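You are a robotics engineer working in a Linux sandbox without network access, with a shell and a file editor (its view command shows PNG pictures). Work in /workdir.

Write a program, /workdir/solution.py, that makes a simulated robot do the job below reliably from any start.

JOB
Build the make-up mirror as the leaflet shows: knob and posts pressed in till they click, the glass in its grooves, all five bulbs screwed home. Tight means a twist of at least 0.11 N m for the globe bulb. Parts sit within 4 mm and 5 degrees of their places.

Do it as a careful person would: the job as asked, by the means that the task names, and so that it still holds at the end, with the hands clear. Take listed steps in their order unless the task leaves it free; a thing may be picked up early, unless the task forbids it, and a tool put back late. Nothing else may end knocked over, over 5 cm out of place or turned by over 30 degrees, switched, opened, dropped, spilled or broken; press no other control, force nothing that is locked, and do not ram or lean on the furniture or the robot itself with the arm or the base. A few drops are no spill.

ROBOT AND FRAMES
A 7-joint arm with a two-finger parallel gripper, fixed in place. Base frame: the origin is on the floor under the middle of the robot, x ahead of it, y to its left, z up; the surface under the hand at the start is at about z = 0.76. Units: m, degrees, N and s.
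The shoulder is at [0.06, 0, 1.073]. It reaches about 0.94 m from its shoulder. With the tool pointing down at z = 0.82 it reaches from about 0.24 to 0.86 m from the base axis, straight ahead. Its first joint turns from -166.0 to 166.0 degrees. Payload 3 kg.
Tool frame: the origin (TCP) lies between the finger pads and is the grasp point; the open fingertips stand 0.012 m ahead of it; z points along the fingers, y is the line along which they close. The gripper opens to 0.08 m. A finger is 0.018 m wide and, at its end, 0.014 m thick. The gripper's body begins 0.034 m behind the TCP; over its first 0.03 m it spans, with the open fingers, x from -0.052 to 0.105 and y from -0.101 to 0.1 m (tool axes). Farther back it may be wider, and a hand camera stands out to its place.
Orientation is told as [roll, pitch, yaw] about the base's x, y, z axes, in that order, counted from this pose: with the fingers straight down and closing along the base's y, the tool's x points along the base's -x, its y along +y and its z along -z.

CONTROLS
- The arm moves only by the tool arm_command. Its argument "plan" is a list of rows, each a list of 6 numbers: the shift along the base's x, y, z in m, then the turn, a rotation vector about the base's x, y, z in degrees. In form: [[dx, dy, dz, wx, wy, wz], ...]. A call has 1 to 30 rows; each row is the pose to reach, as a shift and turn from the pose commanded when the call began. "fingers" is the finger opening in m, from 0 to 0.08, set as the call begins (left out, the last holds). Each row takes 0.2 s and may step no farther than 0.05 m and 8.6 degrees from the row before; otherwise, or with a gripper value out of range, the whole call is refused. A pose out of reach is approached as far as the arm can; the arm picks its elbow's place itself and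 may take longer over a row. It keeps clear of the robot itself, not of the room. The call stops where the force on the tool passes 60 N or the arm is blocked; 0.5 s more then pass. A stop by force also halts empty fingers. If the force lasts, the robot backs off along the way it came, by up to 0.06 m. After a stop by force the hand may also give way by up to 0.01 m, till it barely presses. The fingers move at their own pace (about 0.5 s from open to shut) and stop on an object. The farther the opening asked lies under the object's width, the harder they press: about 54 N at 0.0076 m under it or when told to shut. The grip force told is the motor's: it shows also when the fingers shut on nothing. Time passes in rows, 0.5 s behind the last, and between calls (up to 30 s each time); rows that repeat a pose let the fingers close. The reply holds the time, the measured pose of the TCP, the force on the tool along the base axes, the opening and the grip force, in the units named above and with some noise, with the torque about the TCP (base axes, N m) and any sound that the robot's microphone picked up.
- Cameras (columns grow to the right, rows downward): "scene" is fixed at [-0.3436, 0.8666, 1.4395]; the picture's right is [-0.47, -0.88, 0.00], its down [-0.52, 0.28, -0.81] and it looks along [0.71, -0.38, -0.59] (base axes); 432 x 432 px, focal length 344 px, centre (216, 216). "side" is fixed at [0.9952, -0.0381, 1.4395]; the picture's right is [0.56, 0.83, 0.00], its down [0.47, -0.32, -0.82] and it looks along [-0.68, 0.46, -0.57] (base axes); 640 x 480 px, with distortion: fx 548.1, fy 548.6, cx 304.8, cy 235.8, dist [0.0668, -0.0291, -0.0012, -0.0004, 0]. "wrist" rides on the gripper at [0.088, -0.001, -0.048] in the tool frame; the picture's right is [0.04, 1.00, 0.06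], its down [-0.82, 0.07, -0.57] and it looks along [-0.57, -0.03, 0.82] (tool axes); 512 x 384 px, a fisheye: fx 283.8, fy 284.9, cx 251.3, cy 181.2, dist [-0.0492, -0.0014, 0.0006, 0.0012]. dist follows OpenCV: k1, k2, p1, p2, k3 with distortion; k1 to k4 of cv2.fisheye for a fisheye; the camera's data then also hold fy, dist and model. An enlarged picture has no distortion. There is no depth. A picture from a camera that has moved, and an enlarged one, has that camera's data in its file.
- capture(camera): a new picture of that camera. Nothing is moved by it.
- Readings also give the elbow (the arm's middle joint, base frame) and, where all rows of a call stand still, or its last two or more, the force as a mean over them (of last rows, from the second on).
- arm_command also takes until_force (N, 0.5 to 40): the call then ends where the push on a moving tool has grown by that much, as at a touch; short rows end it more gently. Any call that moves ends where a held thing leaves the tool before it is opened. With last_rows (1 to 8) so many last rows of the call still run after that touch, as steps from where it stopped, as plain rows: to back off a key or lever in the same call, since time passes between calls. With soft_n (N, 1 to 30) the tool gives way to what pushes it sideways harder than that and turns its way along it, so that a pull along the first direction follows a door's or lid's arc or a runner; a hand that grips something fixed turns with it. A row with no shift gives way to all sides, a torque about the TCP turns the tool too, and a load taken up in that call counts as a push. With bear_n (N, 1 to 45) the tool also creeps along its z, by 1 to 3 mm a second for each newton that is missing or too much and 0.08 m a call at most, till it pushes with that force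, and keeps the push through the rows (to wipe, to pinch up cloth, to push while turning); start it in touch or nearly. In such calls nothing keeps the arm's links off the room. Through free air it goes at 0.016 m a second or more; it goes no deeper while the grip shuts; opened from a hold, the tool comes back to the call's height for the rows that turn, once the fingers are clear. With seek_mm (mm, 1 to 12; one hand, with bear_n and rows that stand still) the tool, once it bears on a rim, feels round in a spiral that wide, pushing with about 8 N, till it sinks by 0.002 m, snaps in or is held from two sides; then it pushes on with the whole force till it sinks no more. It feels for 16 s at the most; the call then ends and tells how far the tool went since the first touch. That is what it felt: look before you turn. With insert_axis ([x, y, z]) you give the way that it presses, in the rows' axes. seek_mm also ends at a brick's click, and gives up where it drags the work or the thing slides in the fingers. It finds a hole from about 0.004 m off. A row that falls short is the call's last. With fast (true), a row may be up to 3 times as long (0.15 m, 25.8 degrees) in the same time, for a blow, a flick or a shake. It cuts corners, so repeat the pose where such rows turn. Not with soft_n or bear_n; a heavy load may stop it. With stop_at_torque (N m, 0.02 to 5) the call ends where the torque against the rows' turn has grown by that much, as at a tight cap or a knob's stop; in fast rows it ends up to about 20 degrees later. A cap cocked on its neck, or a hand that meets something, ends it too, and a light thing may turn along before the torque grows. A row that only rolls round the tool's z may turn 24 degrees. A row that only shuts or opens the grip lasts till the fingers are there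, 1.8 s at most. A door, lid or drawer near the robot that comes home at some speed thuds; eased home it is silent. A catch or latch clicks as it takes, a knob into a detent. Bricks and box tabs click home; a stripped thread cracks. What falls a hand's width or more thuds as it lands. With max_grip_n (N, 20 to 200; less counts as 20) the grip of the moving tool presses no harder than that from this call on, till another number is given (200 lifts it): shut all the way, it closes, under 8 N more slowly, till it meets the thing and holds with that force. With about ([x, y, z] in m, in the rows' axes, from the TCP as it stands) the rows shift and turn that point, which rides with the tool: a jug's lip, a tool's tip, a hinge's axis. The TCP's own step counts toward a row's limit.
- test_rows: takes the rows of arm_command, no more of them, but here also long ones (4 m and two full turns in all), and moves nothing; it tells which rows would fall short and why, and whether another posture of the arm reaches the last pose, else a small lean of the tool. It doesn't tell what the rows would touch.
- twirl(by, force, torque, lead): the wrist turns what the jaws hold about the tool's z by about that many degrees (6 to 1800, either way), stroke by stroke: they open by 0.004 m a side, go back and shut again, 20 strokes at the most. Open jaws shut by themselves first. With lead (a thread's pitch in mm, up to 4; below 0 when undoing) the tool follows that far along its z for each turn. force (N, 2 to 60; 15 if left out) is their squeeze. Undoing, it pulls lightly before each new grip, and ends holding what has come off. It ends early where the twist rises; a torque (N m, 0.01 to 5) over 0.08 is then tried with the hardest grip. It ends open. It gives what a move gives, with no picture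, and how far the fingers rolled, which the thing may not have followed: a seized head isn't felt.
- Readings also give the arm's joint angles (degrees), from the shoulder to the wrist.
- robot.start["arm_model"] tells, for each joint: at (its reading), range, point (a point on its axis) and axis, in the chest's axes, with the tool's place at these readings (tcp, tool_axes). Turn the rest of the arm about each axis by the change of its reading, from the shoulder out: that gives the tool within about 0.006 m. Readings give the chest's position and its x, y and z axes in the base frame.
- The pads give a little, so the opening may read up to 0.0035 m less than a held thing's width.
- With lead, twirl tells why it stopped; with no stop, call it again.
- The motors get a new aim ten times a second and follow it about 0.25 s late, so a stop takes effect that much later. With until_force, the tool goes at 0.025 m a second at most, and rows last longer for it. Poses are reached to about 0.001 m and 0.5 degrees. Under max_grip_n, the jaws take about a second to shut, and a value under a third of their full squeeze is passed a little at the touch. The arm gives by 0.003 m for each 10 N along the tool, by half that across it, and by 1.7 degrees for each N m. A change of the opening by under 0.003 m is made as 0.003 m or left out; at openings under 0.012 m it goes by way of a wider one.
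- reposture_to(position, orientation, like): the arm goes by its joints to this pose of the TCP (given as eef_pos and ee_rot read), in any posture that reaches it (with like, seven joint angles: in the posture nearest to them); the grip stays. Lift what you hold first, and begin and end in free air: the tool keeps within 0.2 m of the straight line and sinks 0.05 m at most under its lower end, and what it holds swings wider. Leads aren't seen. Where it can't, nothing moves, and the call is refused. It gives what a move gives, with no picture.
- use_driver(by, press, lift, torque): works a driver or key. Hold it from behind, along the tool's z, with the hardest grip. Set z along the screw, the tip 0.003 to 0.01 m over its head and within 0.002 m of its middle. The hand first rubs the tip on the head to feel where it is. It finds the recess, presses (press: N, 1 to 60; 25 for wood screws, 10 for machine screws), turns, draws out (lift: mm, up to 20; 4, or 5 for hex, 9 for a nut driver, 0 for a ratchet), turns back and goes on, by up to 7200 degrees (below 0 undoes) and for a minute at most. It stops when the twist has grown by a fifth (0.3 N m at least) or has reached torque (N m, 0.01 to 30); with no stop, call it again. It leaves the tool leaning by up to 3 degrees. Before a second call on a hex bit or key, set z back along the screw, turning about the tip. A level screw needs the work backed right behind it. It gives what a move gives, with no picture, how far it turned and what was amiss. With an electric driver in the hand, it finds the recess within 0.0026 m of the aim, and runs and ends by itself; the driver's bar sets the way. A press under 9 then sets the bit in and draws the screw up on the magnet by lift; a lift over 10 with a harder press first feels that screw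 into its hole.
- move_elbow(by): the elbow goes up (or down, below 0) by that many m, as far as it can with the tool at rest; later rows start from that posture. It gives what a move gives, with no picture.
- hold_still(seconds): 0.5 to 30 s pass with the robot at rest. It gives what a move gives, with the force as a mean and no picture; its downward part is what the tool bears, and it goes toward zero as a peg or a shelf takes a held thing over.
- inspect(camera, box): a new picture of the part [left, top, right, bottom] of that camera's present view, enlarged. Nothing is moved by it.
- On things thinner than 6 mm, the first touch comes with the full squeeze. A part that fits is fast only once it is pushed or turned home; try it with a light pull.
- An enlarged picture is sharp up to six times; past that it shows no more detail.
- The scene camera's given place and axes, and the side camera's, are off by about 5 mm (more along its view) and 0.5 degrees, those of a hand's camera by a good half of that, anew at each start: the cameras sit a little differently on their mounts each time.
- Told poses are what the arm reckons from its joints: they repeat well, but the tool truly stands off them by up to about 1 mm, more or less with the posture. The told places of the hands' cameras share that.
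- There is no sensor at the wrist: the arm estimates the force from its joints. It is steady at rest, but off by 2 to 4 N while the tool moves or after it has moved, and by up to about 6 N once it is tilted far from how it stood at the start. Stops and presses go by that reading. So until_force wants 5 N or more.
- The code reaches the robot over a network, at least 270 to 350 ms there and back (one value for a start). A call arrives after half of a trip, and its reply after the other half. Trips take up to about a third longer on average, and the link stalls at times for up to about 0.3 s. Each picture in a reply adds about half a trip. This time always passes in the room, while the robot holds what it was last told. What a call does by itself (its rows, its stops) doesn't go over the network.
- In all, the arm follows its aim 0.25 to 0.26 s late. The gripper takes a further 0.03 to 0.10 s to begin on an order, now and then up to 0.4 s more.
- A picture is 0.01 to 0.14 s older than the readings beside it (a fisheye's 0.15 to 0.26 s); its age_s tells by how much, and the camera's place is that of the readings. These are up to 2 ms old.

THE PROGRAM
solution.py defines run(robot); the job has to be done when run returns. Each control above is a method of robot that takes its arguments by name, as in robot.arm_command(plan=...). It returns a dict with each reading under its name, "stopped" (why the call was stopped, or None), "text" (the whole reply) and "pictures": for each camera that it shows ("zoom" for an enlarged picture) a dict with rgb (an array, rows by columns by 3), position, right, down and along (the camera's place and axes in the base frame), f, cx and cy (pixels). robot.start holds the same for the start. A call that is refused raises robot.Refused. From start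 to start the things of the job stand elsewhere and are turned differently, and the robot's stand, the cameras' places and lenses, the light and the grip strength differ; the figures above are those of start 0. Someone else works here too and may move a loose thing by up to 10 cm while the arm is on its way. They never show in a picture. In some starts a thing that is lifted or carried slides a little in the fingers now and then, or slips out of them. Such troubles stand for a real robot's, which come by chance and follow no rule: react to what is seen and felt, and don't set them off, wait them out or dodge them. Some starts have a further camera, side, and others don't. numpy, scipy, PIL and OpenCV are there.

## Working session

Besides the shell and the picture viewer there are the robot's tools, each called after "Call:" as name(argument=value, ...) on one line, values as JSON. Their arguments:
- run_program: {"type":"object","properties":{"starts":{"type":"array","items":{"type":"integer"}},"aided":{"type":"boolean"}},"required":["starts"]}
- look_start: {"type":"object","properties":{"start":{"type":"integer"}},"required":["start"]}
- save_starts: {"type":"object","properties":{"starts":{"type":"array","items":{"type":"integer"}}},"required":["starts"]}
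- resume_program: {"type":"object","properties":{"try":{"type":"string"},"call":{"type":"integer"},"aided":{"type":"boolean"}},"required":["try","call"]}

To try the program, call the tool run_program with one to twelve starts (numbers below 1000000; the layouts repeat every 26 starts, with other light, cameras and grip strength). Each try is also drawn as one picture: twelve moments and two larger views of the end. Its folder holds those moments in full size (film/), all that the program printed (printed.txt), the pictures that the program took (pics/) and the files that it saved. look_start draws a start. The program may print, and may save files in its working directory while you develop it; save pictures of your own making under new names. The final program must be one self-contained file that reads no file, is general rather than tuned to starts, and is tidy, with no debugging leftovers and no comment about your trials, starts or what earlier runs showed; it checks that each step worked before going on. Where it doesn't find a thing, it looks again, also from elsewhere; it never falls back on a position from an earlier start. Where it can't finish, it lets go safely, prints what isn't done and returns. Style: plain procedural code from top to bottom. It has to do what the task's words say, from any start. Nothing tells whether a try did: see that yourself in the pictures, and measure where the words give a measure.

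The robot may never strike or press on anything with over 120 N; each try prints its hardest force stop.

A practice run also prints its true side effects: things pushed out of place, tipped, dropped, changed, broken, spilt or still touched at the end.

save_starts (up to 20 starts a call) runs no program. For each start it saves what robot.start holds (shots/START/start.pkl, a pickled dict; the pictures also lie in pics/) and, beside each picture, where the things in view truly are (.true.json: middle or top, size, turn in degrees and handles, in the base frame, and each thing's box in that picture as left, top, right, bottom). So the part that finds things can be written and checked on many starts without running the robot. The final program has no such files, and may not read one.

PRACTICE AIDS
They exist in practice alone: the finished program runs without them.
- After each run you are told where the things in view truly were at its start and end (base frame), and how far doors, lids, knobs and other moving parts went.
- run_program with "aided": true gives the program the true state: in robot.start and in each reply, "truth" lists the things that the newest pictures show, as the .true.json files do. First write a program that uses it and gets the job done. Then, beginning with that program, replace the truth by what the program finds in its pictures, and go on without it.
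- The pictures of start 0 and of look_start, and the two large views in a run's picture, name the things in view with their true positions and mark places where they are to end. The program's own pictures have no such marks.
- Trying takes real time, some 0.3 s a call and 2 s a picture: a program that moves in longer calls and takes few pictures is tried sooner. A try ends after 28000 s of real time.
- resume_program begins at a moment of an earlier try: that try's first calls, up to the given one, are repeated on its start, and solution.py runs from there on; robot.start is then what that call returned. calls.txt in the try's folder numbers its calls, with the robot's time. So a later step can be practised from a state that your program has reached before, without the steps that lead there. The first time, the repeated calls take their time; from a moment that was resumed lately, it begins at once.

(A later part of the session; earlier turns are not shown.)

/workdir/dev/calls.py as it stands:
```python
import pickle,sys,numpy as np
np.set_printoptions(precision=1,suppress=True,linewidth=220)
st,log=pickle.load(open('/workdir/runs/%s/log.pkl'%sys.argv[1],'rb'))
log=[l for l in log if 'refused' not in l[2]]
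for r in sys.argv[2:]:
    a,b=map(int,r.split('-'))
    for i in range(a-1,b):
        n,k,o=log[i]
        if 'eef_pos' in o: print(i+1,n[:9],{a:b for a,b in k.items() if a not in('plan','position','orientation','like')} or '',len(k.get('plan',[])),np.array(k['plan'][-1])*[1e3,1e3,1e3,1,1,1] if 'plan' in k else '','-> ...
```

View /workdir/tmp/m.png

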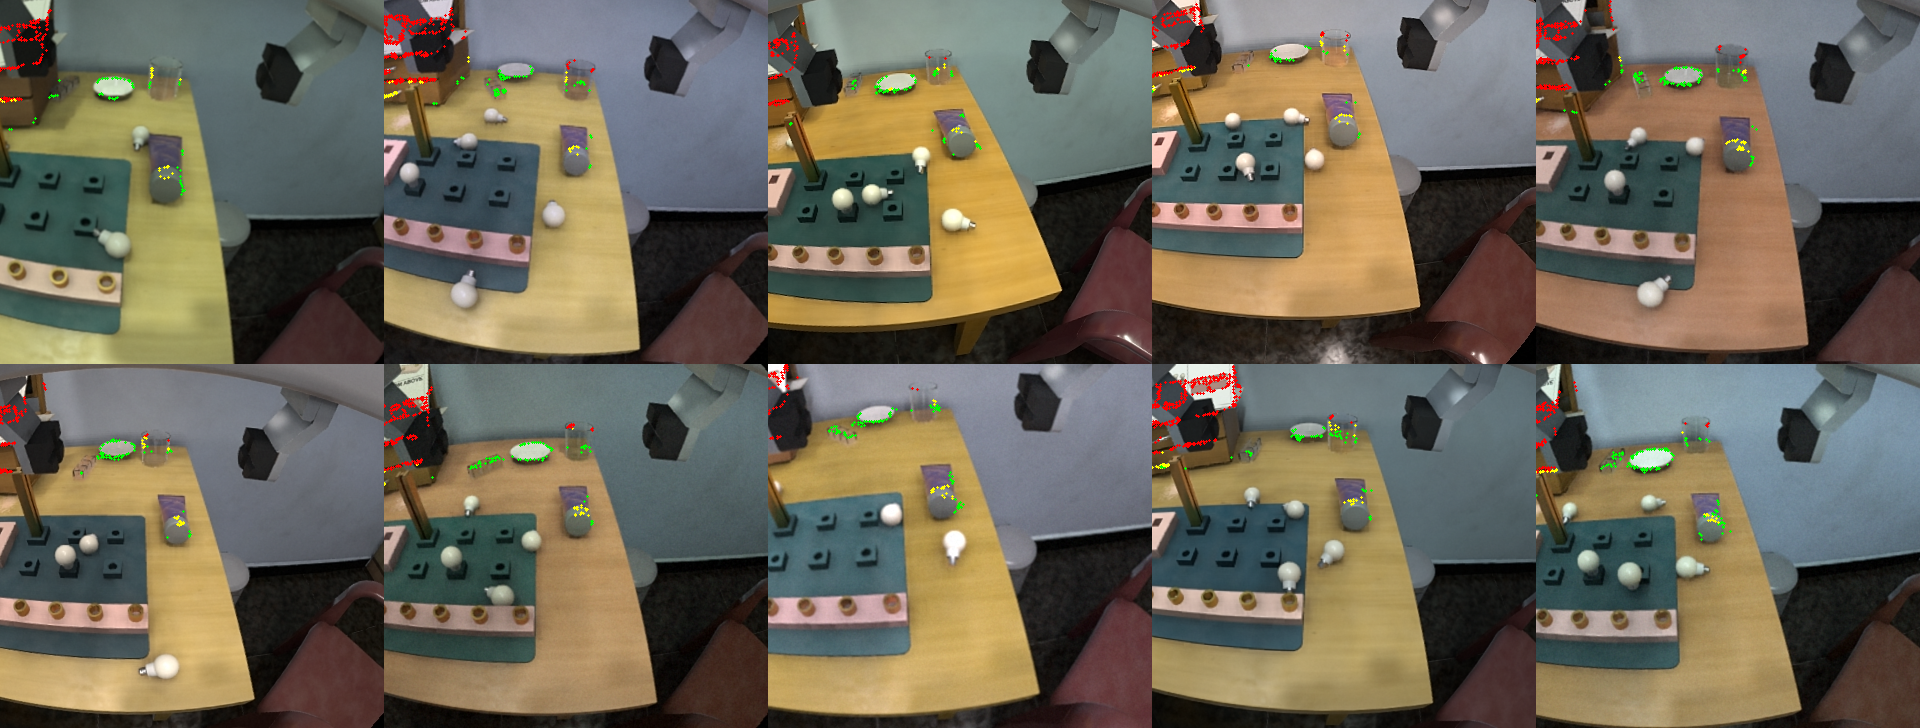

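```bash
cd /workdir && python dev/calls.py 030_start13 200-238 | sed 's/{.about.*bear_n/{bear/; s/J \[.*\] //' | cut -c1-230; for r in 025_start13 026_start13 027_start5 026_start5; do echo $r; grep -h "rocking\|in hand post\|post.*held\|Trouble" runs/$r/dev.txt runs/$r/printed.txt 2>/dev/null | cut -c1-130; done
```

```text
201 arm_comma {'fingers': 0.036819858674910125, 'max_grip_n': 200} 1 [0. 0. 0. 0. 0. 0.] -> [376.3 538.8 960.2] [-0.2, -0.2, 175.9] F [0.0, 0.4, 2.5]   
202 arm_comma  8 [ -9.8  -1.8 -10.1  -0.3   0.2 -40.1] -> [366.  536.8 950.3] [0.3, -0.1, 135.9] F [-0.5, -0.1, 3.0]   
204 arm_comma {'until_force': 6} 4 [ -0.2   0.1 -15.5   0.   -0.1  -0. ] -> [366.8 537.4 934.8] [0.3, -0.1, 136.0] F [-1.4, 0.2, 3.1]   
205 arm_comma {'until_force': 6} 7 [ -0.2  -0.1 -25.    0.   -0.   -0.1] -> [366.1 537.1 909.7] [0.4, -0.1, 136.0] F [-1.4, -0.2, 3.7]   
206 arm_comma {'fingers': 0.0, 'max_grip_n': 200} 1 [0. 0. 0. 0. 0. 0.] -> [366.2 537.  909.7] [0.3, -0.1, 135.5] F [-1.4, -0.4, 3.9]   
207 arm_comma {bear': 8, 'insert_axis': [0, 0, 1]} 30 [  0.    0.    0.   15.8 -15.4  -0.1] -> [332.1 501.4 906.7] [-20.2, -0.3, 135.2] F [2.6, 1.2, -8.4]   
208 arm_comma {bear': 8, 'insert_axis': [0, 0, 1]} 30 [  0.    0.    0.  -15.8  15.4   0.1] -> [367.  537.5 913.3] [-0.2, -0.2, 136.0] F [-1.0, 0.6, -8.6]   
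209 arm_comma {bear': 8, 'insert_axis': [0, 0, 1]} 30 [  0.    0.    0.   15.8 -15.4  -0.1] -> [331.9 500.7 907.9] [-20.3, -0.1, 135.4] F [3.2, -1.5, -8.9]   
210 arm_comma {bear': 8, 'insert_axis': [0, 0, 1]} 30 [  0.    0.    0.  -15.8  15.4   0.1] -> [366.5 537.6 915.3] [-0.2, -0.3, 136.0] F [-2.7, 0.8, -7.8]   
211 arm_comma {bear': 8, 'insert_axis': [0, 0, 1]} 30 [  0.    0.    0.   15.8 -15.4  -0.1] -> [332.9 500.8 909.7] [-20.3, -0.2, 135.5] F [2.0, -1.7, -9.1]   
212 arm_comma {bear': 8, 'insert_axis': [0, 0, 1]} 30 [  0.    0.    0.  -15.8  15.4   0.1] -> [366.5 537.3 917.2] [0.0, -0.4, 136.0] F [-5.1, 0.3, -7.9]   
213 arm_comma {bear': 8, 'insert_axis': [0, 0, 1]} 30 [  0.    0.    0.   15.8 -15.4  -0.1] -> [332.8 501.9 911.1] [-20.3, 0.0, 135.4] F [2.1, -1.0, -9.3]   
214 arm_comma {bear': 8, 'insert_axis': [0, 0, 1]} 30 [  0.    0.    0.  -15.8  15.4   0.1] -> [366.7 538.  918.9] [-0.3, -0.2, 135.9] F [-0.6, 0.1, -8.1]   
217 arm_comma {'fingers': 0.0375, 'max_grip_n': 200} 1 [0. 0. 0. 0. 0. 0.] -> [366.9 538.2 919.3] [-0.3, -0.2, 136.0] F [-1.2, -1.8, 1.5]   
218 arm_comma  6 [-0.1 -0.3 45.   0.   0.   0. ] -> [367.2 537.4 967. ] [0.1, -0.3, 135.5] F [-1.2, -0.1, 0.2]   
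219 arm_comma {'fingers': 0.08, 'max_grip_n': 200} 1 [0. 0. 0. 0. 0. 0.] -> [367.1 537.4 966.8] [0.2, -0.3, 135.5] F [-1.3, -0.1, 0.2]   
220 arm_comma  8 [12.1  1.8 -0.8  1.4  0.2 40.6] -> [379.4 539.1 966.1] [-0.8, -0.7, 176.1] F [-2.0, 0.3, 1.1]   
221 reposture  0  -> [379.3 539.3 966.1] [-0.8, -0.7, 176.1] F [-2.0, 0.0, 1.8]   
224 arm_comma {'fingers': 0.036819858674910055, 'max_grip_n': 200} 1 [0. 0. 0. 0. 0. 0.] -> [379.1 539.3 965.8] [-1.0, -0.9, 176.1] F [-2.0, -0.4, 1.9]   
225 arm_comma  8 [-11.7  -1.7 -10.2  -0.5  -0.1 -39.8] -> [367.5 537.6 955.7] [-0.7, -0.7, 136.5] F [-0.7, 0.6, 2.3]   
227 arm_comma {'until_force': 6} 4 [ -0.4   0.2 -15.3  -0.1  -0.2  -0.1] -> [367.6 537.4 940.1] [-0.6, -0.3, 136.3] F [-0.5, 0.3, 2.2]   
228 arm_comma {'until_force': 6} 7 [ -0.1   0.4 -24.9   0.   -0.    0. ] -> [366.8 538.3 915.8] [-0.6, -0.3, 136.3] F [-0.7, -0.5, 3.5]   
229 arm_comma {'fingers': 0.0, 'max_grip_n': 200} 1 [0. 0. 0. 0. 0. 0.] -> [366.8 538.3 915.9] [-0.6, -0.3, 136.3] F [-0.7, -0.8, 3.6]   
230 arm_comma {bear': 8, 'insert_axis': [0, 0, 1]} 30 [  0.    0.    0.  -15.9  15.2   0.1] -> [401.4 573.9 911.1] [20.1, -0.4, 136.5] F [-3.0, 0.3, -9.2]   
231 arm_comma {bear': 8, 'insert_axis': [0, 0, 1]} 30 [  0.    0.    0.   15.9 -15.2  -0.1] -> [367.5 537.8 918.1] [0.0, 0.0, 136.0] F [1.6, -4.4, -7.4]   
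232 arm_comma {bear': 8, 'insert_axis': [0, 0, 1]} 30 [  0.    0.    0.  -15.9  15.2   0.1] -> [401.3 575.2 955.1] [20.1, 0.2, 136.2] F [-5.0, -1.1, -16.5]   
235 arm_comma  18 [-85.2 -59.7  -4.9   2.3 -21.  -90.4] -> [349.1 537.8 953.9] [5.3, 4.2, 79.7] F [-2.0, 1.0, 2.8]  stopped in row 11: the held thing left the tool; the commanded pose is 
236 hold_stil {'seconds': 1} 0  -> [348.6 537.7 954.2] [5.3, 4.3, 79.8] F [-1.8, -0.1, 2.2]   
237 arm_comma {'fingers': 0.008, 'max_grip_n': 200} 1 [0. 0. 0. 0. 0. 0.] -> [348.6 537.7 954.2] [5.3, 4.3, 79.8] F [-1.9, 0.0, 2.3]   
238 arm_comma {'until_force': 8} 11 [ 2.1  1.1 19.9  0.   0.   0. ] -> [350.7 538.6 974. ] [5.3, 4.3, 79.8] F [-1.1, -0.2, -0.6]   
025_start13
== post 2 held: call 115, t 280, real 363
   in hand post 2 (0.6 0.0 -0.3 | 0.1 -0.3 -0.1) 0.83 truth-est [-0.1 -0.7  0.3] tilt 0/0
Trouble: the post is stuck
   rocking [-15.79  15.32   0.09]
   in hand post 1 (1.3 -2.9 -0.6 | -0.9 -0.5 -0.0) 0.47 truth-est [  0.7  -1.2 -11.4] tilt 1/1
g0.71 /0.32 r0.60 /0.49 b0.79 b0.79 b0.75 b0.72 b0.68 /0.41 == post 1 held: call 271, t 673, real 1066
   in hand post 1 (-1.0 2.2 -12.0 | 0.6 0.3 -0.1) 0.64 truth-est [ 0.1  0.  -2.1] tilt 1/1
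Trouble: the post did not go all the way down
   in hand post 1 (-0.0 8.1 -7.3 | 3.4 0.2 0.1) 0.80 truth-est [ 0.2 -0.3  0.5] tilt 3/3
Trouble: the mirror is not where it was
Trouble: the mirror is not where it was
Trouble: the mirror is not to be seen
Trouble: the mirror is not to be seen
Trouble: the mirror is not to be seen
Trouble: the mirror is not to be seen
026_start13
027_start5
Trouble: there is no clear way
Trouble: there is no clear way
   rocking [ 15.76 -15.35  -0.13]
   in hand post 1 (-7.8 0.1 -1.0 | 0.2 3.2 -0.0) 0.77 truth-est [-0.3  0.6 -0.4] tilt 2/2
   rocking [ 15.78 -15.33  -0.16]
   in hand post 1 (-7.2 -0.7 -0.6 | -0.2 2.8 -0.1) 0.73 truth-est [-0.4  0.1  0.4] tilt 5/4
   rocking [ 15.84 -15.27  -0.17]
   in hand post 1 (-5.1 0.6 -0.5 | 0.3 2.0 -0.1) 0.76 truth-est [ 0.  -0.1  0.1] tilt 6/6
   rocking [ 15.87 -15.24  -0.34]
   in hand post 1 (-4.1 0.9 0.2 | 0.5 1.7 -0.1) 0.72 truth-est [-1.  -0.2 -0.4] tilt 14/14
== post 1 held: call 327, t 809, real 1572
   in hand post 1 (-0.2 0.1 -0.1 | 0.0 -0.1 -0.1) 0.78 truth-est [-0.   0.1  0.3] tilt 0/0
== post 2 held: call 409, t 973, real 1777
   in hand post 2 (0.6 -0.2 -0.2 | 0.0 0.0 0.1) 0.89 truth-est [-0.1  0.2 -0.4] tilt 0/0
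Trouble: the fingers met something beside the bulb
Trouble: there is no clear way
Trouble: there is no clear way
Trouble: the fingers met something beside the bulb
026_start5
```

```bash
cd /workdir && cat dev/twirls.py; python dev/twirls.py 030_start{1,8,9,10,11,14,15,16,17} | cut -c1-220
```

```text
# per twirl: rolled, true change of rail yaw, bulb yaw relative to the rail (0/180 = hard stop), bulb height over rail
import pickle,sys,numpy as np
for run in sys.argv[1:]:
    st,log=pickle.load(open('/workdir/runs/'+run+'/log.pkl','rb')); print(run,end=''); last=None
    for i,(n,k,o) in enumerate(log):
        T=o.get('truth') or []; r=[t for t in T if t['name'].endswith('rail')]
        if n=='twirl' and r:
            b=min((t for t in T if t['name'].endswith('bulb')),key=lambda t:np.linalg.norm(np.subtract(t['centre'],o['eef_pos'])))
            if log[i-1][0]!='twirl': print('\n  %d'%(i+1),end=' ')
            print('| %.2f%s rolled %d spin %d rel %d z %d tilt %d'%(k['torque'],'T' if 'rose' in str(o['stopped']) else '-',o['fingers rolled'],(r[0]['yaw']-last+180)%360-180,(b['yaw']-r[0]['yaw']+180)%360-180,round(1e3*(b['centre'][2]-r[0]['centre'][2])),b['tilt']),end=' ')
        if r: last=r[0]['yaw']
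    print()
030_start1
  280 | 0.06- rolled 108 spin 1 rel -166 z 39 tilt 0 
  283 | 0.06- rolled 108 spin -1 rel 87 z 38 tilt 0 
  286 | 0.06- rolled 108 spin 0 rel -21 z 38 tilt 0 
  289 | 0.06- rolled 108 spin 0 rel -129 z 37 tilt 0 
  292 | 0.06- rolled 108 spin 1 rel 122 z 36 tilt 0 
  295 | 0.06- rolled 108 spin -1 rel 14 z 35 tilt 0 
  298 | 0.06- rolled 108 spin 0 rel -94 z 34 tilt 0 
  301 | 0.06- rolled 108 spin 1 rel 158 z 34 tilt 0 
  303 | 0.06- rolled 108 spin 0 rel 50 z 33 tilt 0 
  306 | 0.06T rolled 42 spin 0 rel -10 z 32 tilt 0 | 0.14- rolled 6 spin -1 rel -15 z 32 tilt 0 | 0.14T rolled 0 spin 1 rel -23 z 32 tilt 0 
  361 | 0.06- rolled 108 spin 0 rel -153 z 39 tilt 0 
  364 | 0.06- rolled 108 spin 0 rel 99 z 38 tilt 0 
  367 | 0.06- rolled 108 spin 0 rel -9 z 38 tilt 0 
  370 | 0.06- rolled 108 spin 0 rel -117 z 37 tilt 0 
  373 | 0.06- rolled 108 spin 0 rel 135 z 36 tilt 0 
  376 | 0.06- rolled 108 spin 0 rel 27 z 35 tilt 0 
  379 | 0.06- rolled 108 spin 0 rel -81 z 34 tilt 0 
  382 | 0.06- rolled 108 spin 0 rel 171 z 34 tilt 0 
  385 | 0.06- rolled 108 spin 0 rel 63 z 33 tilt 0 
  388 | 0.06T rolled 42 spin 0 rel 1 z 32 tilt 0 | 0.14- rolled 6 spin 0 rel -4 z 32 tilt 0 | 0.14T rolled 0 spin 0 rel -13 z 32 tilt 0 
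  438 | 0.06- rolled 108 spin 0 rel -143 z 39 tilt 0 
  441 | 0.06- rolled 108 spin 0 rel 109 z 38 tilt 0 
  444 | 0.06- rolled 108 spin -1 rel 2 z 38 tilt 0 
  447 | 0.06- rolled 108 spin 0 rel -106 z 37 tilt 0 
  450 | 0.06- rolled 108 spin 0 rel 146 z 36 tilt 0 
  453 | 0.06- rolled 108 spin 1 rel 38 z 35 tilt 0 
  456 | 0.06- rolled 108 spin -1 rel -69 z 34 tilt 0 
  459 | 0.06- rolled 108 spin 0 rel -177 z 34 tilt 0 
  462 | 0.06- rolled 108 spin 1 rel 74 z 33 tilt 0 
  465 | 0.06T rolled 48 spin 0 rel 11 z 32 tilt 0 | 0.14- rolled 6 spin -1 rel 6 z 32 tilt 0 | 0.14T rolled 0 spin 1 rel -3 z 32 tilt 0 
  513 | 0.06- rolled 108 spin 0 rel -128 z 39 tilt 0 
  516 | 0.06- rolled 108 spin -1 rel 125 z 38 tilt 0 
  519 | 0.06- rolled 108 spin 1 rel 17 z 38 tilt 0 
  522 | 0.06- rolled 108 spin 0 rel -92 z 37 tilt 0 
  525 | 0.06- rolled 108 spin -1 rel 161 z 36 tilt 0 
  528 | 0.06- rolled 108 spin 1 rel 52 z 35 tilt 0 
  531 | 0.06- rolled 108 spin 0 rel -56 z 34 tilt 0 
  534 | 0.06- rolled 108 spin 0 rel -164 z 34 tilt 0 
  537 | 0.06- rolled 108 spin -1 rel 89 z 33 tilt 0 
  540 | 0.06T rolled 42 spin 1 rel 29 z 32 tilt 0 | 0.14- rolled 6 spin -1 rel 24 z 32 tilt 0 | 0.14T rolled 0 spin 1 rel 15 z 32 tilt 0 
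  595 | 0.06- rolled 108 spin 0 rel 148 z 39 tilt 0 
  598 | 0.06- rolled 108 spin 0 rel 40 z 38 tilt 0 
  601 | 0.06- rolled 108 spin 0 rel -68 z 38 tilt 0 
  604 | 0.06- rolled 108 spin 0 rel -176 z 37 tilt 0 
  607 | 0.06- rolled 108 spin 0 rel 76 z 36 tilt 0 
  610 | 0.06- rolled 108 spin 0 rel -32 z 35 tilt 0 
  613 | 0.06- rolled 108 spin 0 rel -140 z 34 tilt 0 
  616 | 0.06- rolled 108 spin 0 rel 112 z 34 tilt 0 
  619 | 0.06- rolled 108 spin 0 rel 4 z 33 tilt 0 
  622 | 0.06T rolled 42 spin 0 rel -57 z 32 tilt 0 | 0.14- rolled 6 spin 0 rel -63 z 32 tilt 0 | 0.14T rolled 0 spin 0 rel -72 z 32 tilt 0 
030_start8
  327 | 0.06- rolled 108 spin 0 rel 13 z 36 tilt 0 
  330 | 0.06- rolled 108 spin 0 rel -95 z 35 tilt 0 
  333 | 0.06- rolled 108 spin -1 rel 158 z 35 tilt 0 
  336 | 0.06- rolled 108 spin 1 rel 49 z 34 tilt 0 
  339 | 0.06- rolled 108 spin -1 rel -59 z 33 tilt 0 
  342 | 0.06- rolled 108 spin 1 rel -168 z 32 tilt 0 
  345 | 0.06- rolled 108 spin 0 rel 84 z 32 tilt 0 
  348 | 0.06T rolled 2 spin 0 rel 71 z 31 tilt 0 | 0.14- rolled 6 spin -1 rel 66 z 31 tilt 0 | 0.14T rolled 0 spin 1 rel 63 z 31 tilt 0 
  391 | 0.06- rolled 108 spin 0 rel -77 z 36 tilt 0 
  394 | 0.06- rolled 108 spin 0 rel 175 z 35 tilt 0 
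  397 | 0.06- rolled 108 spin 0 rel 67 z 35 tilt 0 
  400 | 0.06- rolled 108 spin 0 rel -41 z 34 tilt 0 
  403 | 0.06- rolled 108 spin 0 rel -149 z 33 tilt 0 
  406 | 0.06- rolled 108 spin 0 rel 103 z 32 tilt 0 
  409 | 0.06- rolled 108 spin 0 rel -5 z 32 tilt 0 
  412 | 0.06T rolled 11 spin 0 rel -23 z 31 tilt 0 | 0.14- rolled 6 spin -1 rel -27 z 31 tilt 0 | 0.14T rolled 0 spin 0 rel -27 z 31 tilt 0 
  455 | 0.06- rolled 108 spin -1 rel -36 z 36 tilt 0 
  458 | 0.06- rolled 108 spin 0 rel -144 z 35 tilt 0 
  461 | 0.06- rolled 108 spin 0 rel 108 z 35 tilt 0 
  464 | 0.06- rolled 108 spin 0 rel 0 z 34 tilt 0 
  467 | 0.06- rolled 108 spin 0 rel -108 z 33 tilt 0 
  470 | 0.06- rolled 108 spin 1 rel 143 z 32 tilt 0 
  473 | 0.06- rolled 108 spin 0 rel 35 z 32 tilt 0 
  476 | 0.06T rolled 12 spin 0 rel 20 z 31 tilt 0 | 0.14- rolled 6 spin -1 rel 15 z 31 tilt 0 | 0.14T rolled 0 spin 1 rel 11 z 31 tilt 0 
  518 | 0.06- rolled 108 spin 0 rel -9 z 36 tilt 0 
  521 | 0.06- rolled 108 spin 0 rel -117 z 35 tilt 0 
  524 | 0.06- rolled 108 spin -1 rel 136 z 35 tilt 0 
  527 | 0.06- rolled 108 spin 0 rel 28 z 34 tilt 0 
  530 | 0.06- rolled 108 spin 0 rel -80 z 33 tilt 0 
  533 | 0.06- rolled 108 spin 1 rel 171 z 32 tilt 0 
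  536 | 0.06- rolled 108 spin 0 rel 63 z 32 tilt 0 
  539 | 0.06T rolled 12 spin 0 rel 44 z 31 tilt 0 | 0.14- rolled 6 spin -1 rel 39 z 31 tilt 0 | 0.14T rolled 0 spin 1 rel 38 z 31 tilt 0 
  586 | 0.06- rolled 108 spin 0 rel -112 z 36 tilt 0 
  589 | 0.06- rolled 108 spin 0 rel 140 z 35 tilt 0 
  592 | 0.06- rolled 108 spin 0 rel 31 z 35 tilt 0 
  595 | 0.06- rolled 108 spin 0 rel -77 z 34 tilt 0 
  598 | 0.06- rolled 108 spin 0 rel 175 z 33 tilt 0 
  601 | 0.06- rolled 108 spin 0 rel 67 z 32 tilt 0 
  604 | 0.06- rolled 108 spin 0 rel -41 z 32 tilt 0 
  607 | 0.06T rolled 2 spin 0 rel -56 z 31 tilt 0 | 0.14- rolled 6 spin 0 rel -61 z 31 tilt 0 | 0.14T rolled 0 spin -1 rel -61 z 31 tilt 0 
030_start9
  308 | 0.06- rolled 108 spin 0 rel 38 z 37 tilt 0 
  311 | 0.06- rolled 108 spin 0 rel -70 z 36 tilt 0 
  314 | 0.06- rolled 108 spin 0 rel -179 z 35 tilt 0 
  317 | 0.06- rolled 108 spin 0 rel 73 z 34 tilt 0 
  320 | 0.06- rolled 108 spin 0 rel -36 z 34 tilt 0 
  323 | 0.06- rolled 108 spin 0 rel -144 z 33 tilt 0 
  326 | 0.06- rolled 108 spin 0 rel 109 z 32 tilt 0 
  328 | 0.06T rolled 64 spin 0 rel 8 z 31 tilt 0 | 0.14- rolled 6 spin 0 rel 2 z 31 tilt 0 | 0.14- rolled 6 spin 0 rel -4 z 31 tilt 0 | 0.14T rolled 0 spin -6 rel -3 z 31 tilt 0 
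  373 | 0.06- rolled 108 spin 0 rel 103 z 37 tilt 0 
  376 | 0.06- rolled 108 spin 0 rel -6 z 36 tilt 0 
  379 | 0.06- rolled 108 spin 0 rel -115 z 35 tilt 0 
  382 | 0.06- rolled 108 spin 0 rel 137 z 34 tilt 0 
  385 | 0.06- rolled 108 spin 0 rel 29 z 34 tilt 0 
  388 | 0.06- rolled 108 spin 0 rel -79 z 33 tilt 0 
  391 | 0.06- rolled 108 spin 0 rel 173 z 32 tilt 0 
  394 | 0.06T rolled 64 spin 0 rel 75 z 31 tilt 0 | 0.14- rolled 6 spin 0 rel 69 z 31 tilt 0 | 0.14- rolled 6 spin 0 rel 63 z 31 tilt 0 | 0.14T rolled 0 spin -6 rel 62 z 31 tilt 0 
  442 | 0.06- rolled 108 spin 0 rel 42 z 37 tilt 0 
  445 | 0.06- rolled 108 spin 0 rel -66 z 36 tilt 0 
  448 | 0.06- rolled 108 spin 0 rel -174 z 35 tilt 0 
  451 | 0.06- rolled 108 spin 0 rel 78 z 34 tilt 0 
  454 | 0.06- rolled 108 spin 0 rel -30 z 34 tilt 0 
  457 | 0.06- rolled 108 spin 0 rel -138 z 33 tilt 0 
  460 | 0.06- rolled 108 spin 0 rel 114 z 32 tilt 0 
  463 | 0.06T rolled 64 spin 0 rel 10 z 31 tilt 0 | 0.14- rolled 6 spin 0 rel 4 z 31 tilt 0 | 0.14T rolled 0 spin -2 rel 0 z 31 tilt 0 
  514 | 0.06- rolled 108 spin 0 rel 47 z 37 tilt 0 
  517 | 0.06- rolled 108 spin 0 rel -61 z 36 tilt 0 
  520 | 0.06- rolled 108 spin 0 rel -170 z 35 tilt 0 
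  523 | 0.06- rolled 108 spin 0 rel 82 z 34 tilt 0 
  526 | 0.06- rolled 108 spin 0 rel -26 z 34 tilt 0 
  529 | 0.06- rolled 108 spin 0 rel -134 z 33 tilt 0 
  532 | 0.06- rolled 108 spin 0 rel 118 z 32 tilt 0 
  535 | 0.06T rolled 64 spin 1 rel 15 z 31 tilt 0 | 0.14- rolled 6 spin -1 rel 10 z 31 tilt 0 | 0.14- rolled 6 spin 0 rel 5 z 31 tilt 0 | 0.14T rolled 0 spin -6 rel 5 z 31 tilt 0 
  579 | 0.06- rolled 108 spin 0 rel 28 z 37 tilt 0 
  582 | 0.06- rolled 108 spin 0 rel -81 z 36 tilt 0 
  585 | 0.06- rolled 108 spin 0 rel 171 z 35 tilt 0 
  587 | 0.06- rolled 108 spin 0 rel 63 z 34 tilt 0 
  590 | 0.06- rolled 108 spin 0 rel -45 z 34 tilt 0 
  593 | 0.06- rolled 108 spin 0 rel -153 z 33 tilt 0 
  596 | 0.06- rolled 108 spin 0 rel 99 z 32 tilt 0 
  599 | 0.06T rolled 64 spin 0 rel 0 z 31 tilt 0 | 0.14- rolled 6 spin 0 rel -6 z 31 tilt 0 | 0.14- rolled 6 spin 0 rel -11 z 31 tilt 0 | 0.14T rolled 0 spin -5 rel -12 z 31 tilt 0 
030_start10
  338 | 0.06- rolled 108 spin 0 rel 64 z 38 tilt 0 
  341 | 0.06- rolled 108 spin -1 rel -44 z 37 tilt 0 
  344 | 0.06- rolled 108 spin 0 rel -152 z 36 tilt 0 
  347 | 0.06- rolled 108 spin 1 rel 99 z 36 tilt 0 
  350 | 0.06- rolled 108 spin -1 rel -8 z 35 tilt 0 
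  353 | 0.06- rolled 108 spin 0 rel -116 z 34 tilt 0 
  356 | 0.06- rolled 108 spin 0 rel 135 z 33 tilt 0 
  359 | 0.06- rolled 108 spin 1 rel 26 z 32 tilt 0 
  362 | 0.06T rolled 64 spin 0 rel -65 z 32 tilt 0 | 0.14- rolled 6 spin -1 rel -70 z 32 tilt 0 | 0.14- rolled 6 spin 0 rel -76 z 32 tilt 0 | 0.14T rolled 0 spin -2 rel -78 z 32 tilt 0 
  409 | 0.06- rolled 108 spin 0 rel 41 z 38 tilt 0 
  412 | 0.06- rolled 108 spin 0 rel -68 z 37 tilt 0 
  415 | 0.06- rolled 108 spin 0 rel -175 z 36 tilt 0 
  418 | 0.06- rolled 108 spin 0 rel 76 z 36 tilt 0 
  421 | 0.06- rolled 108 spin -1 rel -31 z 35 tilt 0 
  424 | 0.06- rolled 108 spin 0 rel -139 z 34 tilt 0 
  427 | 0.06- rolled 108 spin 1 rel 112 z 33 tilt 0 
  430 | 0.06- rolled 108 spin 0 rel 4 z 32 tilt 0 
  433 | 0.06T rolled 64 spin 0 rel -94 z 32 tilt 0 | 0.14- rolled 6 spin 0 rel -99 z 32 tilt 0 | 0.14T rolled 0 spin -6 rel -100 z 32 tilt 0 
  476 | 0.06- rolled 108 spin 0 rel 36 z 38 tilt 0 
  479 | 0.06- rolled 108 spin 0 rel -72 z 37 tilt 0 
  482 | 0.06- rolled 108 spin 0 rel 179 z 36 tilt 0 
  485 | 0.06- rolled 108 spin 0 rel 71 z 36 tilt 0 
  488 | 0.06- rolled 108 spin 0 rel -37 z 35 tilt 0 
  491 | 0.06- rolled 108 spin 0 rel -145 z 34 tilt 0 
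  494 | 0.06- rolled 108 spin 0 rel 107 z 33 tilt 0 
  497 | 0.06- rolled 108 spin 0 rel -1 z 32 tilt 0 
  500 | 0.06T rolled 64 spin 0 rel -96 z 32 tilt 0 | 0.14- rolled 6 spin 0 rel -102 z 32 tilt 0 | 0.14- rolled 6 spin 0 rel -108 z 32 tilt 0 | 0.14T rolled 0 spin -5 rel -108 z 32 tilt 0 
  552 | 0.06- rolled 108 spin 0 rel 105 z 38 tilt 0 
  555 | 0.06- rolled 108 spin 0 rel -4 z 37 tilt 0 
  558 | 0.06- rolled 108 spin 0 rel -112 z 36 tilt 0 
  561 | 0.06- rolled 108 spin 0 rel 140 z 36 tilt 0 
  564 | 0.06- rolled 108 spin 0 rel 32 z 35 tilt 0 
  567 | 0.06- rolled 108 spin 0 rel -76 z 34 tilt 0 
  570 | 0.06- rolled 108 spin 0 rel 175 z 33 tilt 0 
  573 | 0.06- rolled 108 spin 0 rel 67 z 32 tilt 0 
  576 | 0.06T rolled 64 spin 1 rel -28 z 32 tilt 0 | 0.14- rolled 6 spin -1 rel -33 z 32 tilt 0 | 0.14- rolled 6 spin 0 rel -39 z 32 tilt 0 | 0.14T rolled 0 spin -5 rel -38 z 32 tilt 0 
  625 | 0.06- rolled 108 spin 0 rel 106 z 38 tilt 0 
  628 | 0.06- rolled 108 spin 0 rel -2 z 37 tilt 0 
  631 | 0.06- rolled 108 spin 0 rel -111 z 36 tilt 0 
  634 | 0.06- rolled 108 spin 0 rel 141 z 36 tilt 0 
  637 | 0.06- rolled 108 spin 0 rel 33 z 35 tilt 0 
  640 | 0.06- rolled 108 spin 0 rel -75 z 34 tilt 0 
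  643 | 0.06- rolled 108 spin 0 rel 176 z 33 tilt 0 
  646 | 0.06- rolled 108 spin 0 rel 68 z 32 tilt 0 
  649 | 0.06T rolled 64 spin 0 rel -24 z 32 tilt 0 | 0.14- rolled 6 spin 0 rel -30 z 32 tilt 0 | 0.14- rolled 6 spin 0 rel -36 z 32 tilt 0 | 0.14T rolled 0 spin -5 rel -36 z 32 tilt 0 
030_start11
  372 | 0.06- rolled 108 spin 0 rel -87 z 40 tilt 0 
  375 | 0.06- rolled 108 spin 0 rel 165 z 39 tilt 0 
  378 | 0.06- rolled 108 spin 0 rel 57 z 38 tilt 0 
  381 | 0.06- rolled 108 spin 0 rel -50 z 37 tilt 0 
  383 | 0.06- rolled 108 spin 0 rel -158 z 36 tilt 0 
  386 | 0.06- rolled 108 spin 0 rel 94 z 36 tilt 0 
  389 | 0.06- rolled 108 spin 0 rel -15 z 35 tilt 0 
  392 | 0.06- rolled 108 spin 0 rel -123 z 34 tilt 0 
  395 | 0.06- rolled 108 spin 0 rel 129 z 33 tilt 0 
  397 | 0.06T rolled 12 spin 0 rel 101 z 33 tilt 0 | 0.14- rolled 6 spin 0 rel 95 z 33 tilt 0 | 0.14T rolled 0 spin 0 rel 88 z 33 tilt 0 
  439 | 0.06- rolled 108 spin 0 rel 40 z 40 tilt 0 
  442 | 0.06- rolled 108 spin 0 rel -68 z 39 tilt 0 
  445 | 0.06- rolled 108 spin 0 rel -176 z 38 tilt 0 
  448 | 0.06- rolled 108 spin 0 rel 76 z 37 tilt 0 
  451 | 0.06- rolled 108 spin 0 rel -32 z 36 tilt 0 
  454 | 0.06- rolled 108 spin 0 rel -140 z 36 tilt 0 
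  457 | 0.06- rolled 108 spin 0 rel 112 z 35 tilt 0 
  460 | 0.06- rolled 108 spin 0 rel 4 z 34 tilt 0 
  463 | 0.06- rolled 108 spin 0 rel -104 z 33 tilt 0 
  466 | 0.06T rolled 12 spin 0 rel -132 z 33 tilt 0 | 0.14- rolled 6 spin 0 rel -138 z 33 tilt 0 | 0.14T rolled 0 spin 0 rel -145 z 33 tilt 0 
  514 | 0.06- rolled 108 spin 0 rel -114 z 40 tilt 0 
  517 | 0.06- rolled 108 spin 0 rel 137 z 39 tilt 0 
  520 | 0.06- rolled 108 spin 0 rel 30 z 38 tilt 0 
  523 | 0.06- rolled 108 spin 0 rel -79 z 37 tilt 0 
  526 | 0.06- rolled 108 spin 0 rel 173 z 36 tilt 0 
  529 | 0.06- rolled 108 spin 0 rel 65 z 36 tilt 0 
  532 | 0.06- rolled 108 spin 0 rel -43 z 35 tilt 0 
  535 | 0.06- rolled 108 spin 0 rel -151 z 34 tilt 0 
  538 | 0.06- rolled 108 spin 0 rel 101 z 33 tilt 0 
  541 | 0.06T rolled 12 spin 0 rel 73 z 33 tilt 0 | 0.14- rolled 6 spin 0 rel 67 z 33 tilt 0 | 0.14T rolled 0 spin 0 rel 59 z 33 tilt 0 
  586 | 0.06- rolled 108 spin 0 rel 111 z 40 tilt 0 
  589 | 0.06- rolled 108 spin 0 rel 3 z 39 tilt 0 
  592 | 0.06- rolled 108 spin 0 rel -105 z 38 tilt 0 
  595 | 0.06- rolled 108 spin 0 rel 147 z 37 tilt 0 
  597 | 0.06- rolled 108 spin 0 rel 39 z 36 tilt 0 
  600 | 0.06- rolled 108 spin 0 rel -70 z 36 tilt 0 
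  603 | 0.06- rolled 108 spin 0 rel -177 z 35 tilt 0 
  605 | 0.06- rolled 108 spin 0 rel 75 z 34 tilt 0 
  608 | 0.06- rolled 108 spin 0 rel -33 z 33 tilt 0 
  611 | 0.06T rolled 12 spin 0 rel -61 z 33 tilt 0 | 0.14- rolled 6 spin 0 rel -67 z 33 tilt 0 | 0.14T rolled 0 spin 0 rel -75 z 33 tilt 0 
  655 | 0.06- rolled 108 spin 0 rel -137 z 40 tilt 0 
  658 | 0.06- rolled 108 spin 0 rel 114 z 39 tilt 0 
  661 | 0.06- rolled 108 spin 0 rel 6 z 38 tilt 0 
  664 | 0.06- rolled 108 spin 0 rel -102 z 37 tilt 0 
  667 | 0.06- rolled 108 spin 0 rel 149 z 36 tilt 0 
  670 | 0.06- rolled 108 spin 0 rel 41 z 36 tilt 0 
  673 | 0.06- rolled 108 spin 0 rel -67 z 35 tilt 0 
  676 | 0.06- rolled 108 spin 0 rel -175 z 34 tilt 0 
  679 | 0.06- rolled 108 spin 0 rel 77 z 33 tilt 0 
  682 | 0.06T rolled 12 spin 0 rel 52 z 33 tilt 0 | 0.14- rolled 6 spin 0 rel 46 z 33 tilt 0 | 0.14T rolled 0 spin 0 rel 38 z 33 tilt 0 
030_start14
  305 | 0.06- rolled 108 spin 0 rel 10 z 39 tilt 0 
  308 | 0.06- rolled 108 spin 0 rel -98 z 38 tilt 0 
  311 | 0.06- rolled 108 spin 0 rel 154 z 37 tilt 0 
  314 | 0.06- rolled 108 spin 0 rel 46 z 36 tilt 0 
  317 | 0.06- rolled 108 spin 0 rel -64 z 35 tilt 0 
  320 | 0.06- rolled 108 spin 0 rel -174 z 35 tilt 0 
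  323 | 0.06- rolled 108 spin 0 rel 78 z 34 tilt 0 
  326 | 0.06- rolled 108 spin 0 rel -31 z 33 tilt 0 
  329 | 0.06T rolled 64 spin 0 rel -137 z 32 tilt 0 | 0.14- rolled 6 spin 0 rel -143 z 32 tilt 0 | 0.14T rolled 0 spin 0 rel -147 z 32 tilt 0 
  372 | 0.06- rolled 108 spin 0 rel -17 z 39 tilt 0 
  375 | 0.06- rolled 108 spin 0 rel -126 z 38 tilt 0 
  378 | 0.06- rolled 108 spin 0 rel 126 z 37 tilt 0 
  381 | 0.06- rolled 108 spin 0 rel 16 z 36 tilt 0 
  384 | 0.06- rolled 108 spin 0 rel -93 z 35 tilt 0 
  387 | 0.06- rolled 108 spin 0 rel 158 z 35 tilt 0 
  390 | 0.06- rolled 108 spin 0 rel 49 z 34 tilt 0 
  392 | 0.06- rolled 108 spin 0 rel -60 z 33 tilt 0 
  395 | 0.06T rolled 64 spin 0 rel -159 z 32 tilt 0 | 0.14- rolled 6 spin 0 rel -165 z 32 tilt 0 | 0.14- rolled 6 spin 0 rel -171 z 32 tilt 0 | 0.14T rolled 0 spin 0 rel -175 z 32 tilt 0 
  439 | 0.06- rolled 108 spin 0 rel 38 z 39 tilt 0 
  442 | 0.06- rolled 108 spin 0 rel -71 z 38 tilt 0 
  445 | 0.06- rolled 108 spin 0 rel -179 z 37 tilt 0 
  448 | 0.06- rolled 108 spin 0 rel 73 z 36 tilt 0 
  451 | 0.06- rolled 108 spin 0 rel -35 z 35 tilt 0 
  454 | 0.06- rolled 108 spin 0 rel -143 z 35 tilt 0 
  457 | 0.06- rolled 108 spin 0 rel 106 z 34 tilt 0 
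  460 | 0.06- rolled 108 spin 0 rel -2 z 33 tilt 0 
  463 | 0.06T rolled 96 spin 0 rel -101 z 32 tilt 0 | 0.14- rolled 6 spin 0 rel -107 z 32 tilt 0 | 0.14- rolled 6 spin 0 rel -113 z 32 tilt 0 | 0.14T rolled 0 spin 0 rel -121 z 32 tilt 0 
  508 | 0.06- rolled 108 spin 0 rel -66 z 39 tilt 0 
  511 | 0.06- rolled 108 spin 0 rel -174 z 38 tilt 0 
  514 | 0.06- rolled 108 spin 0 rel 77 z 37 tilt 0 
  516 | 0.06- rolled 108 spin 0 rel -31 z 36 tilt 0 
  519 | 0.06- rolled 108 spin 0 rel -140 z 35 tilt 0 
  522 | 0.06- rolled 108 spin 0 rel 112 z 35 tilt 0 
  525 | 0.06- rolled 108 spin 0 rel 3 z 34 tilt 0 
  528 | 0.06- rolled 108 spin 0 rel -106 z 33 tilt 0 
  531 | 0.06T rolled 64 spin 0 rel 150 z 32 tilt 0 | 0.14- rolled 6 spin 0 rel 144 z 32 tilt 0 | 0.14- rolled 6 spin 0 rel 138 z 32 tilt 0 | 0.14T rolled 0 spin 0 rel 138 z 32 tilt 0 
  577 | 0.06- rolled 108 spin 0 rel 72 z 39 tilt 0 
  580 | 0.06- rolled 108 spin 0 rel -37 z 38 tilt 0 
  583 | 0.06- rolled 108 spin 0 rel -146 z 37 tilt 0 
  586 | 0.06- rolled 108 spin 0 rel 106 z 36 tilt 0 
  589 | 0.06- rolled 108 spin 0 rel -2 z 35 tilt 0 
  592 | 0.06- rolled 108 spin 0 rel -112 z 35 tilt 0 
  595 | 0.06- rolled 108 spin 0 rel 140 z 34 tilt 0 
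  598 | 0.06- rolled 108 spin 0 rel 32 z 33 tilt 0 
  601 | 0.06T rolled 64 spin 0 rel -72 z 32 tilt 0 | 0.14- rolled 6 spin 0 rel -78 z 32 tilt 0 | 0.14- rolled 6 spin 0 rel -84 z 32 tilt 0 | 0.14T rolled 0 spin 0 rel -85 z 32 tilt 0 
030_start15
  316 | 0.06- rolled 108 spin 0 rel 117 z 37 tilt 0 
  319 | 0.06- rolled 108 spin 0 rel 8 z 36 tilt 0 
  322 | 0.06- rolled 108 spin 0 rel -100 z 35 tilt 0 
  325 | 0.06- rolled 108 spin 0 rel 151 z 34 tilt 0 
  328 | 0.06- rolled 108 spin 0 rel 43 z 33 tilt 0 
  331 | 0.06- rolled 108 spin 0 rel -66 z 33 tilt 0 
  334 | 0.06- rolled 108 spin 0 rel -174 z 32 tilt 0 
  337 | 0.06T rolled 64 spin 0 rel 103 z 31 tilt 0 | 0.14- rolled 6 spin 0 rel 97 z 31 tilt 0 | 0.14T rolled 0 spin 0 rel 94 z 31 tilt 0 
  381 | 0.06- rolled 108 spin 0 rel 107 z 37 tilt 0 
  384 | 0.06- rolled 108 spin 0 rel -1 z 36 tilt 0 
  387 | 0.06- rolled 108 spin 0 rel -109 z 35 tilt 0 
  390 | 0.06- rolled 108 spin 0 rel 143 z 34 tilt 0 
  393 | 0.06- rolled 108 spin 0 rel 34 z 33 tilt 0 
  396 | 0.06- rolled 108 spin 0 rel -74 z 33 tilt 0 
  399 | 0.06- rolled 108 spin 0 rel 178 z 32 tilt 0 
  402 | 0.06T rolled 63 spin 0 rel 93 z 31 tilt 0 | 0.14- rolled 6 spin 0 rel 87 z 31 tilt 0 | 0.14T rolled 0 spin 0 rel 83 z 31 tilt 0 
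  447 | 0.06- rolled 108 spin 0 rel 31 z 37 tilt 0 
  450 | 0.06- rolled 108 spin 0 rel -77 z 36 tilt 0 
  453 | 0.06- rolled 108 spin 0 rel 175 z 35 tilt 0 
  456 | 0.06- rolled 108 spin 0 rel 67 z 34 tilt 0 
  459 | 0.06- rolled 108 spin 0 rel -41 z 33 tilt 0 
  462 | 0.06- rolled 108 spin 0 rel -149 z 33 tilt 0 
  465 | 0.06- rolled 108 spin 0 rel 103 z 32 tilt 0 
  468 | 0.06T rolled 64 spin 0 rel 14 z 31 tilt 0 | 0.14- rolled 6 spin 0 rel 9 z 31 tilt 0 | 0.14T rolled 0 spin 1 rel 7 z 31 tilt 0 
  515 | 0.06- rolled 108 spin 0 rel 148 z 37 tilt 0 
  518 | 0.06- rolled 108 spin 0 rel 39 z 36 tilt 0 
  521 | 0.06- rolled 108 spin 0 rel -69 z 35 tilt 0 
  524 | 0.06- rolled 108 spin 0 rel -177 z 34 tilt 0 
  527 | 0.06- rolled 108 spin 0 rel 75 z 33 tilt 0 
  530 | 0.06- rolled 108 spin 0 rel -33 z 33 tilt 0 
  533 | 0.06- rolled 108 spin 0 rel -141 z 32 tilt 0 
  536 | 0.06T rolled 64 spin 1 rel 131 z 31 tilt 0 | 0.14- rolled 6 spin -1 rel 126 z 31 tilt 0 | 0.14T rolled 0 spin 0 rel 124 z 31 tilt 0 
  583 | 0.06- rolled 108 spin 1 rel 82 z 37 tilt 0 
  586 | 0.06- rolled 108 spin 0 rel -26 z 36 tilt 0 
  589 | 0.06- rolled 108 spin -1 rel -133 z 35 tilt 0 
  592 | 0.06- rolled 108 spin 0 rel 119 z 34 tilt 0 
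  595 | 0.06- rolled 108 spin 0 rel 11 z 33 tilt 0 
  598 | 0.06- rolled 108 spin 0 rel -98 z 33 tilt 0 
  601 | 0.06- rolled 108 spin 0 rel 154 z 32 tilt 0 
  604 | 0.06T rolled 64 spin 1 rel 67 z 31 tilt 0 | 0.14- rolled 6 spin -1 rel 63 z 31 tilt 0 | 0.14T rolled 0 spin 0 rel 59 z 31 tilt 0 
030_start16
  321 | 0.06- rolled 108 spin 0 rel 140 z 38 tilt 0 
  324 | 0.06- rolled 108 spin 0 rel 32 z 37 tilt 0 
  327 | 0.06- rolled 108 spin 0 rel -76 z 37 tilt 0 
  330 | 0.06- rolled 108 spin 0 rel 175 z 36 tilt 0 
  333 | 0.06- rolled 108 spin 0 rel 67 z 35 tilt 0 
  336 | 0.06- rolled 108 spin 0 rel -41 z 34 tilt 0 
  339 | 0.06- rolled 108 spin 0 rel -150 z 33 tilt 0 
  342 | 0.06T rolled 42 spin 0 rel 147 z 33 tilt 0 | 0.14- rolled 6 spin 0 rel 142 z 33 tilt 0 | 0.14T rolled 0 spin 0 rel 140 z 33 tilt 0 
  389 | 0.06- rolled 108 spin 0 rel -144 z 38 tilt 0 
  392 | 0.06- rolled 108 spin 0 rel 108 z 37 tilt 0 
  395 | 0.06- rolled 108 spin 0 rel 0 z 37 tilt 0 
  398 | 0.06- rolled 108 spin 0 rel -108 z 36 tilt 0 
  401 | 0.06- rolled 108 spin 0 rel 144 z 35 tilt 0 
  404 | 0.06- rolled 108 spin 0 rel 35 z 34 tilt 0 
  407 | 0.06- rolled 108 spin 0 rel -73 z 33 tilt 0 
  410 | 0.06T rolled 64 spin 0 rel -140 z 33 tilt 0 | 0.14- rolled 6 spin 0 rel -146 z 33 tilt 0 | 0.14T rolled 0 spin 0 rel -147 z 33 tilt 0 
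  596 | 0.06- rolled 108 spin 0 rel -145 z 38 tilt 0 
  599 | 0.06- rolled 108 spin 0 rel 107 z 37 tilt 0 
  602 | 0.06- rolled 108 spin 0 rel -1 z 37 tilt 0 
  605 | 0.06- rolled 108 spin 0 rel -109 z 36 tilt 0 
  608 | 0.06- rolled 108 spin 0 rel 143 z 35 tilt 0 
  611 | 0.06- rolled 108 spin 0 rel 34 z 34 tilt 0 
  614 | 0.06- rolled 108 spin 0 rel -73 z 33 tilt 0 
  617 | 0.06T rolled 64 spin 0 rel -136 z 33 tilt 0 | 0.14- rolled 6 spin 0 rel -142 z 33 tilt 0 | 0.14- rolled 6 spin 0 rel -147 z 33 tilt 0 | 0.14T rolled 0 spin 0 rel -147 z 33 tilt 0 
  667 | 0.06- rolled 108 spin 0 rel -154 z 38 tilt 0 
  670 | 0.06- rolled 108 spin 0 rel 98 z 37 tilt 0 
  673 | 0.06- rolled 108 spin 0 rel -10 z 37 tilt 0 
  676 | 0.06- rolled 108 spin 0 rel -119 z 36 tilt 0 
  679 | 0.06- rolled 108 spin 0 rel 133 z 35 tilt 0 
  682 | 0.06- rolled 108 spin 0 rel 26 z 34 tilt 0 
  685 | 0.06- rolled 108 spin 0 rel -82 z 33 tilt 0 
  688 | 0.06T rolled 64 spin 0 rel -148 z 33 tilt 0 | 0.14- rolled 6 spin 0 rel -154 z 33 tilt 0 | 0.14T rolled 0 spin 0 rel -157 z 33 tilt 0 
030_start17
  317 | 0.06- rolled 108 spin 0 rel -154 z 37 tilt 0 
  320 | 0.06- rolled 108 spin 0 rel 98 z 36 tilt 0 
  323 | 0.06- rolled 108 spin -1 rel -9 z 36 tilt 0 
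  326 | 0.06- rolled 108 spin 0 rel -117 z 35 tilt 0 
  329 | 0.06- rolled 108 spin 1 rel 134 z 34 tilt 0 
  332 | 0.06- rolled 108 spin -1 rel 26 z 33 tilt 0 
  335 | 0.06- rolled 108 spin 1 rel -83 z 32 tilt 0 
  338 | 0.06T rolled 3 spin 0 rel -89 z 32 tilt 0 | 0.14- rolled 6 spin -1 rel -94 z 32 tilt 0 | 0.14T rolled 0 spin 1 rel -96 z 32 tilt 0 
  383 | 0.06- rolled 108 spin 0 rel 165 z 37 tilt 0 
  386 | 0.06- rolled 108 spin 0 rel 57 z 36 tilt 0 
  389 | 0.06- rolled 108 spin -1 rel -51 z 36 tilt 0 
  392 | 0.06- rolled 108 spin 0 rel -159 z 35 tilt 0 
  395 | 0.06- rolled 108 spin 0 rel 93 z 34 tilt 0 
  398 | 0.06- rolled 108 spin 1 rel -16 z 33 tilt 0 
  401 | 0.06- rolled 108 spin -1 rel -124 z 32 tilt 0 
  404 | 0.06T rolled 2 spin 1 rel -131 z 32 tilt 0 | 0.14- rolled 6 spin -1 rel -135 z 32 tilt 0 | 0.14T rolled 0 spin 1 rel -139 z 32 tilt 0 
  448 | 0.06- rolled 108 spin 0 rel 19 z 37 tilt 0 
  451 | 0.06- rolled 108 spin 0 rel -89 z 36 tilt 0 
  454 | 0.06- rolled 108 spin 0 rel 163 z 36 tilt 0 
  457 | 0.06- rolled 108 spin 0 rel 55 z 35 tilt 0 
  460 | 0.06- rolled 108 spin 0 rel -53 z 34 tilt 0 
  462 | 0.06- rolled 108 spin 0 rel -161 z 33 tilt 0 
  465 | 0.06- rolled 108 spin 0 rel 91 z 32 tilt 0 
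  468 | 0.06T rolled 2 spin 0 rel 84 z 32 tilt 0 | 0.14- rolled 6 spin -1 rel 79 z 32 tilt 0 | 0.14T rolled 0 spin 1 rel 75 z 32 tilt 0 
  511 | 0.06- rolled 108 spin 0 rel 105 z 37 tilt 0 
  514 | 0.06- rolled 108 spin 0 rel -3 z 36 tilt 0 
  517 | 0.06- rolled 108 spin 0 rel -111 z 36 tilt 0 
  520 | 0.06- rolled 108 spin 0 rel 140 z 35 tilt 0 
  523 | 0.06- rolled 108 spin 0 rel 32 z 34 tilt 0 
  526 | 0.06- rolled 108 spin 0 rel -76 z 33 tilt 0 
  529 | 0.06- rolled 108 spin 0 rel 176 z 32 tilt 0 
  532 | 0.06T rolled 2 spin 0 rel 173 z 32 tilt 0 | 0.14- rolled 6 spin 0 rel 167 z 32 tilt 0 | 0.14- rolled 6 spin 0 rel 161 z 32 tilt 0 | 0.14T rolled 0 spin 0 rel 161 z 32 tilt 0 
  576 | 0.06- rolled 108 spin 0 rel 44 z 37 tilt 0 
  579 | 0.06- rolled 108 spin 0 rel -64 z 36 tilt 0 
  582 | 0.06- rolled 108 spin 0 rel -173 z 36 tilt 0 
  585 | 0.06- rolled 108 spin 0 rel 79 z 35 tilt 0 
  588 | 0.06- rolled 108 spin 0 rel -29 z 34 tilt 0 
  591 | 0.06- rolled 108 spin 0 rel -137 z 33 tilt 0 
  594 | 0.06- rolled 108 spin 0 rel 114 z 32 tilt 0 
  597 | 0.06T rolled 2 spin 0 rel 108 z 32 tilt 0 | 0.14- rolled 6 spin 0 rel 102 z 32 tilt 0 | 0.14T rolled 0 spin 0 rel 100 z 32 tilt 0 
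```

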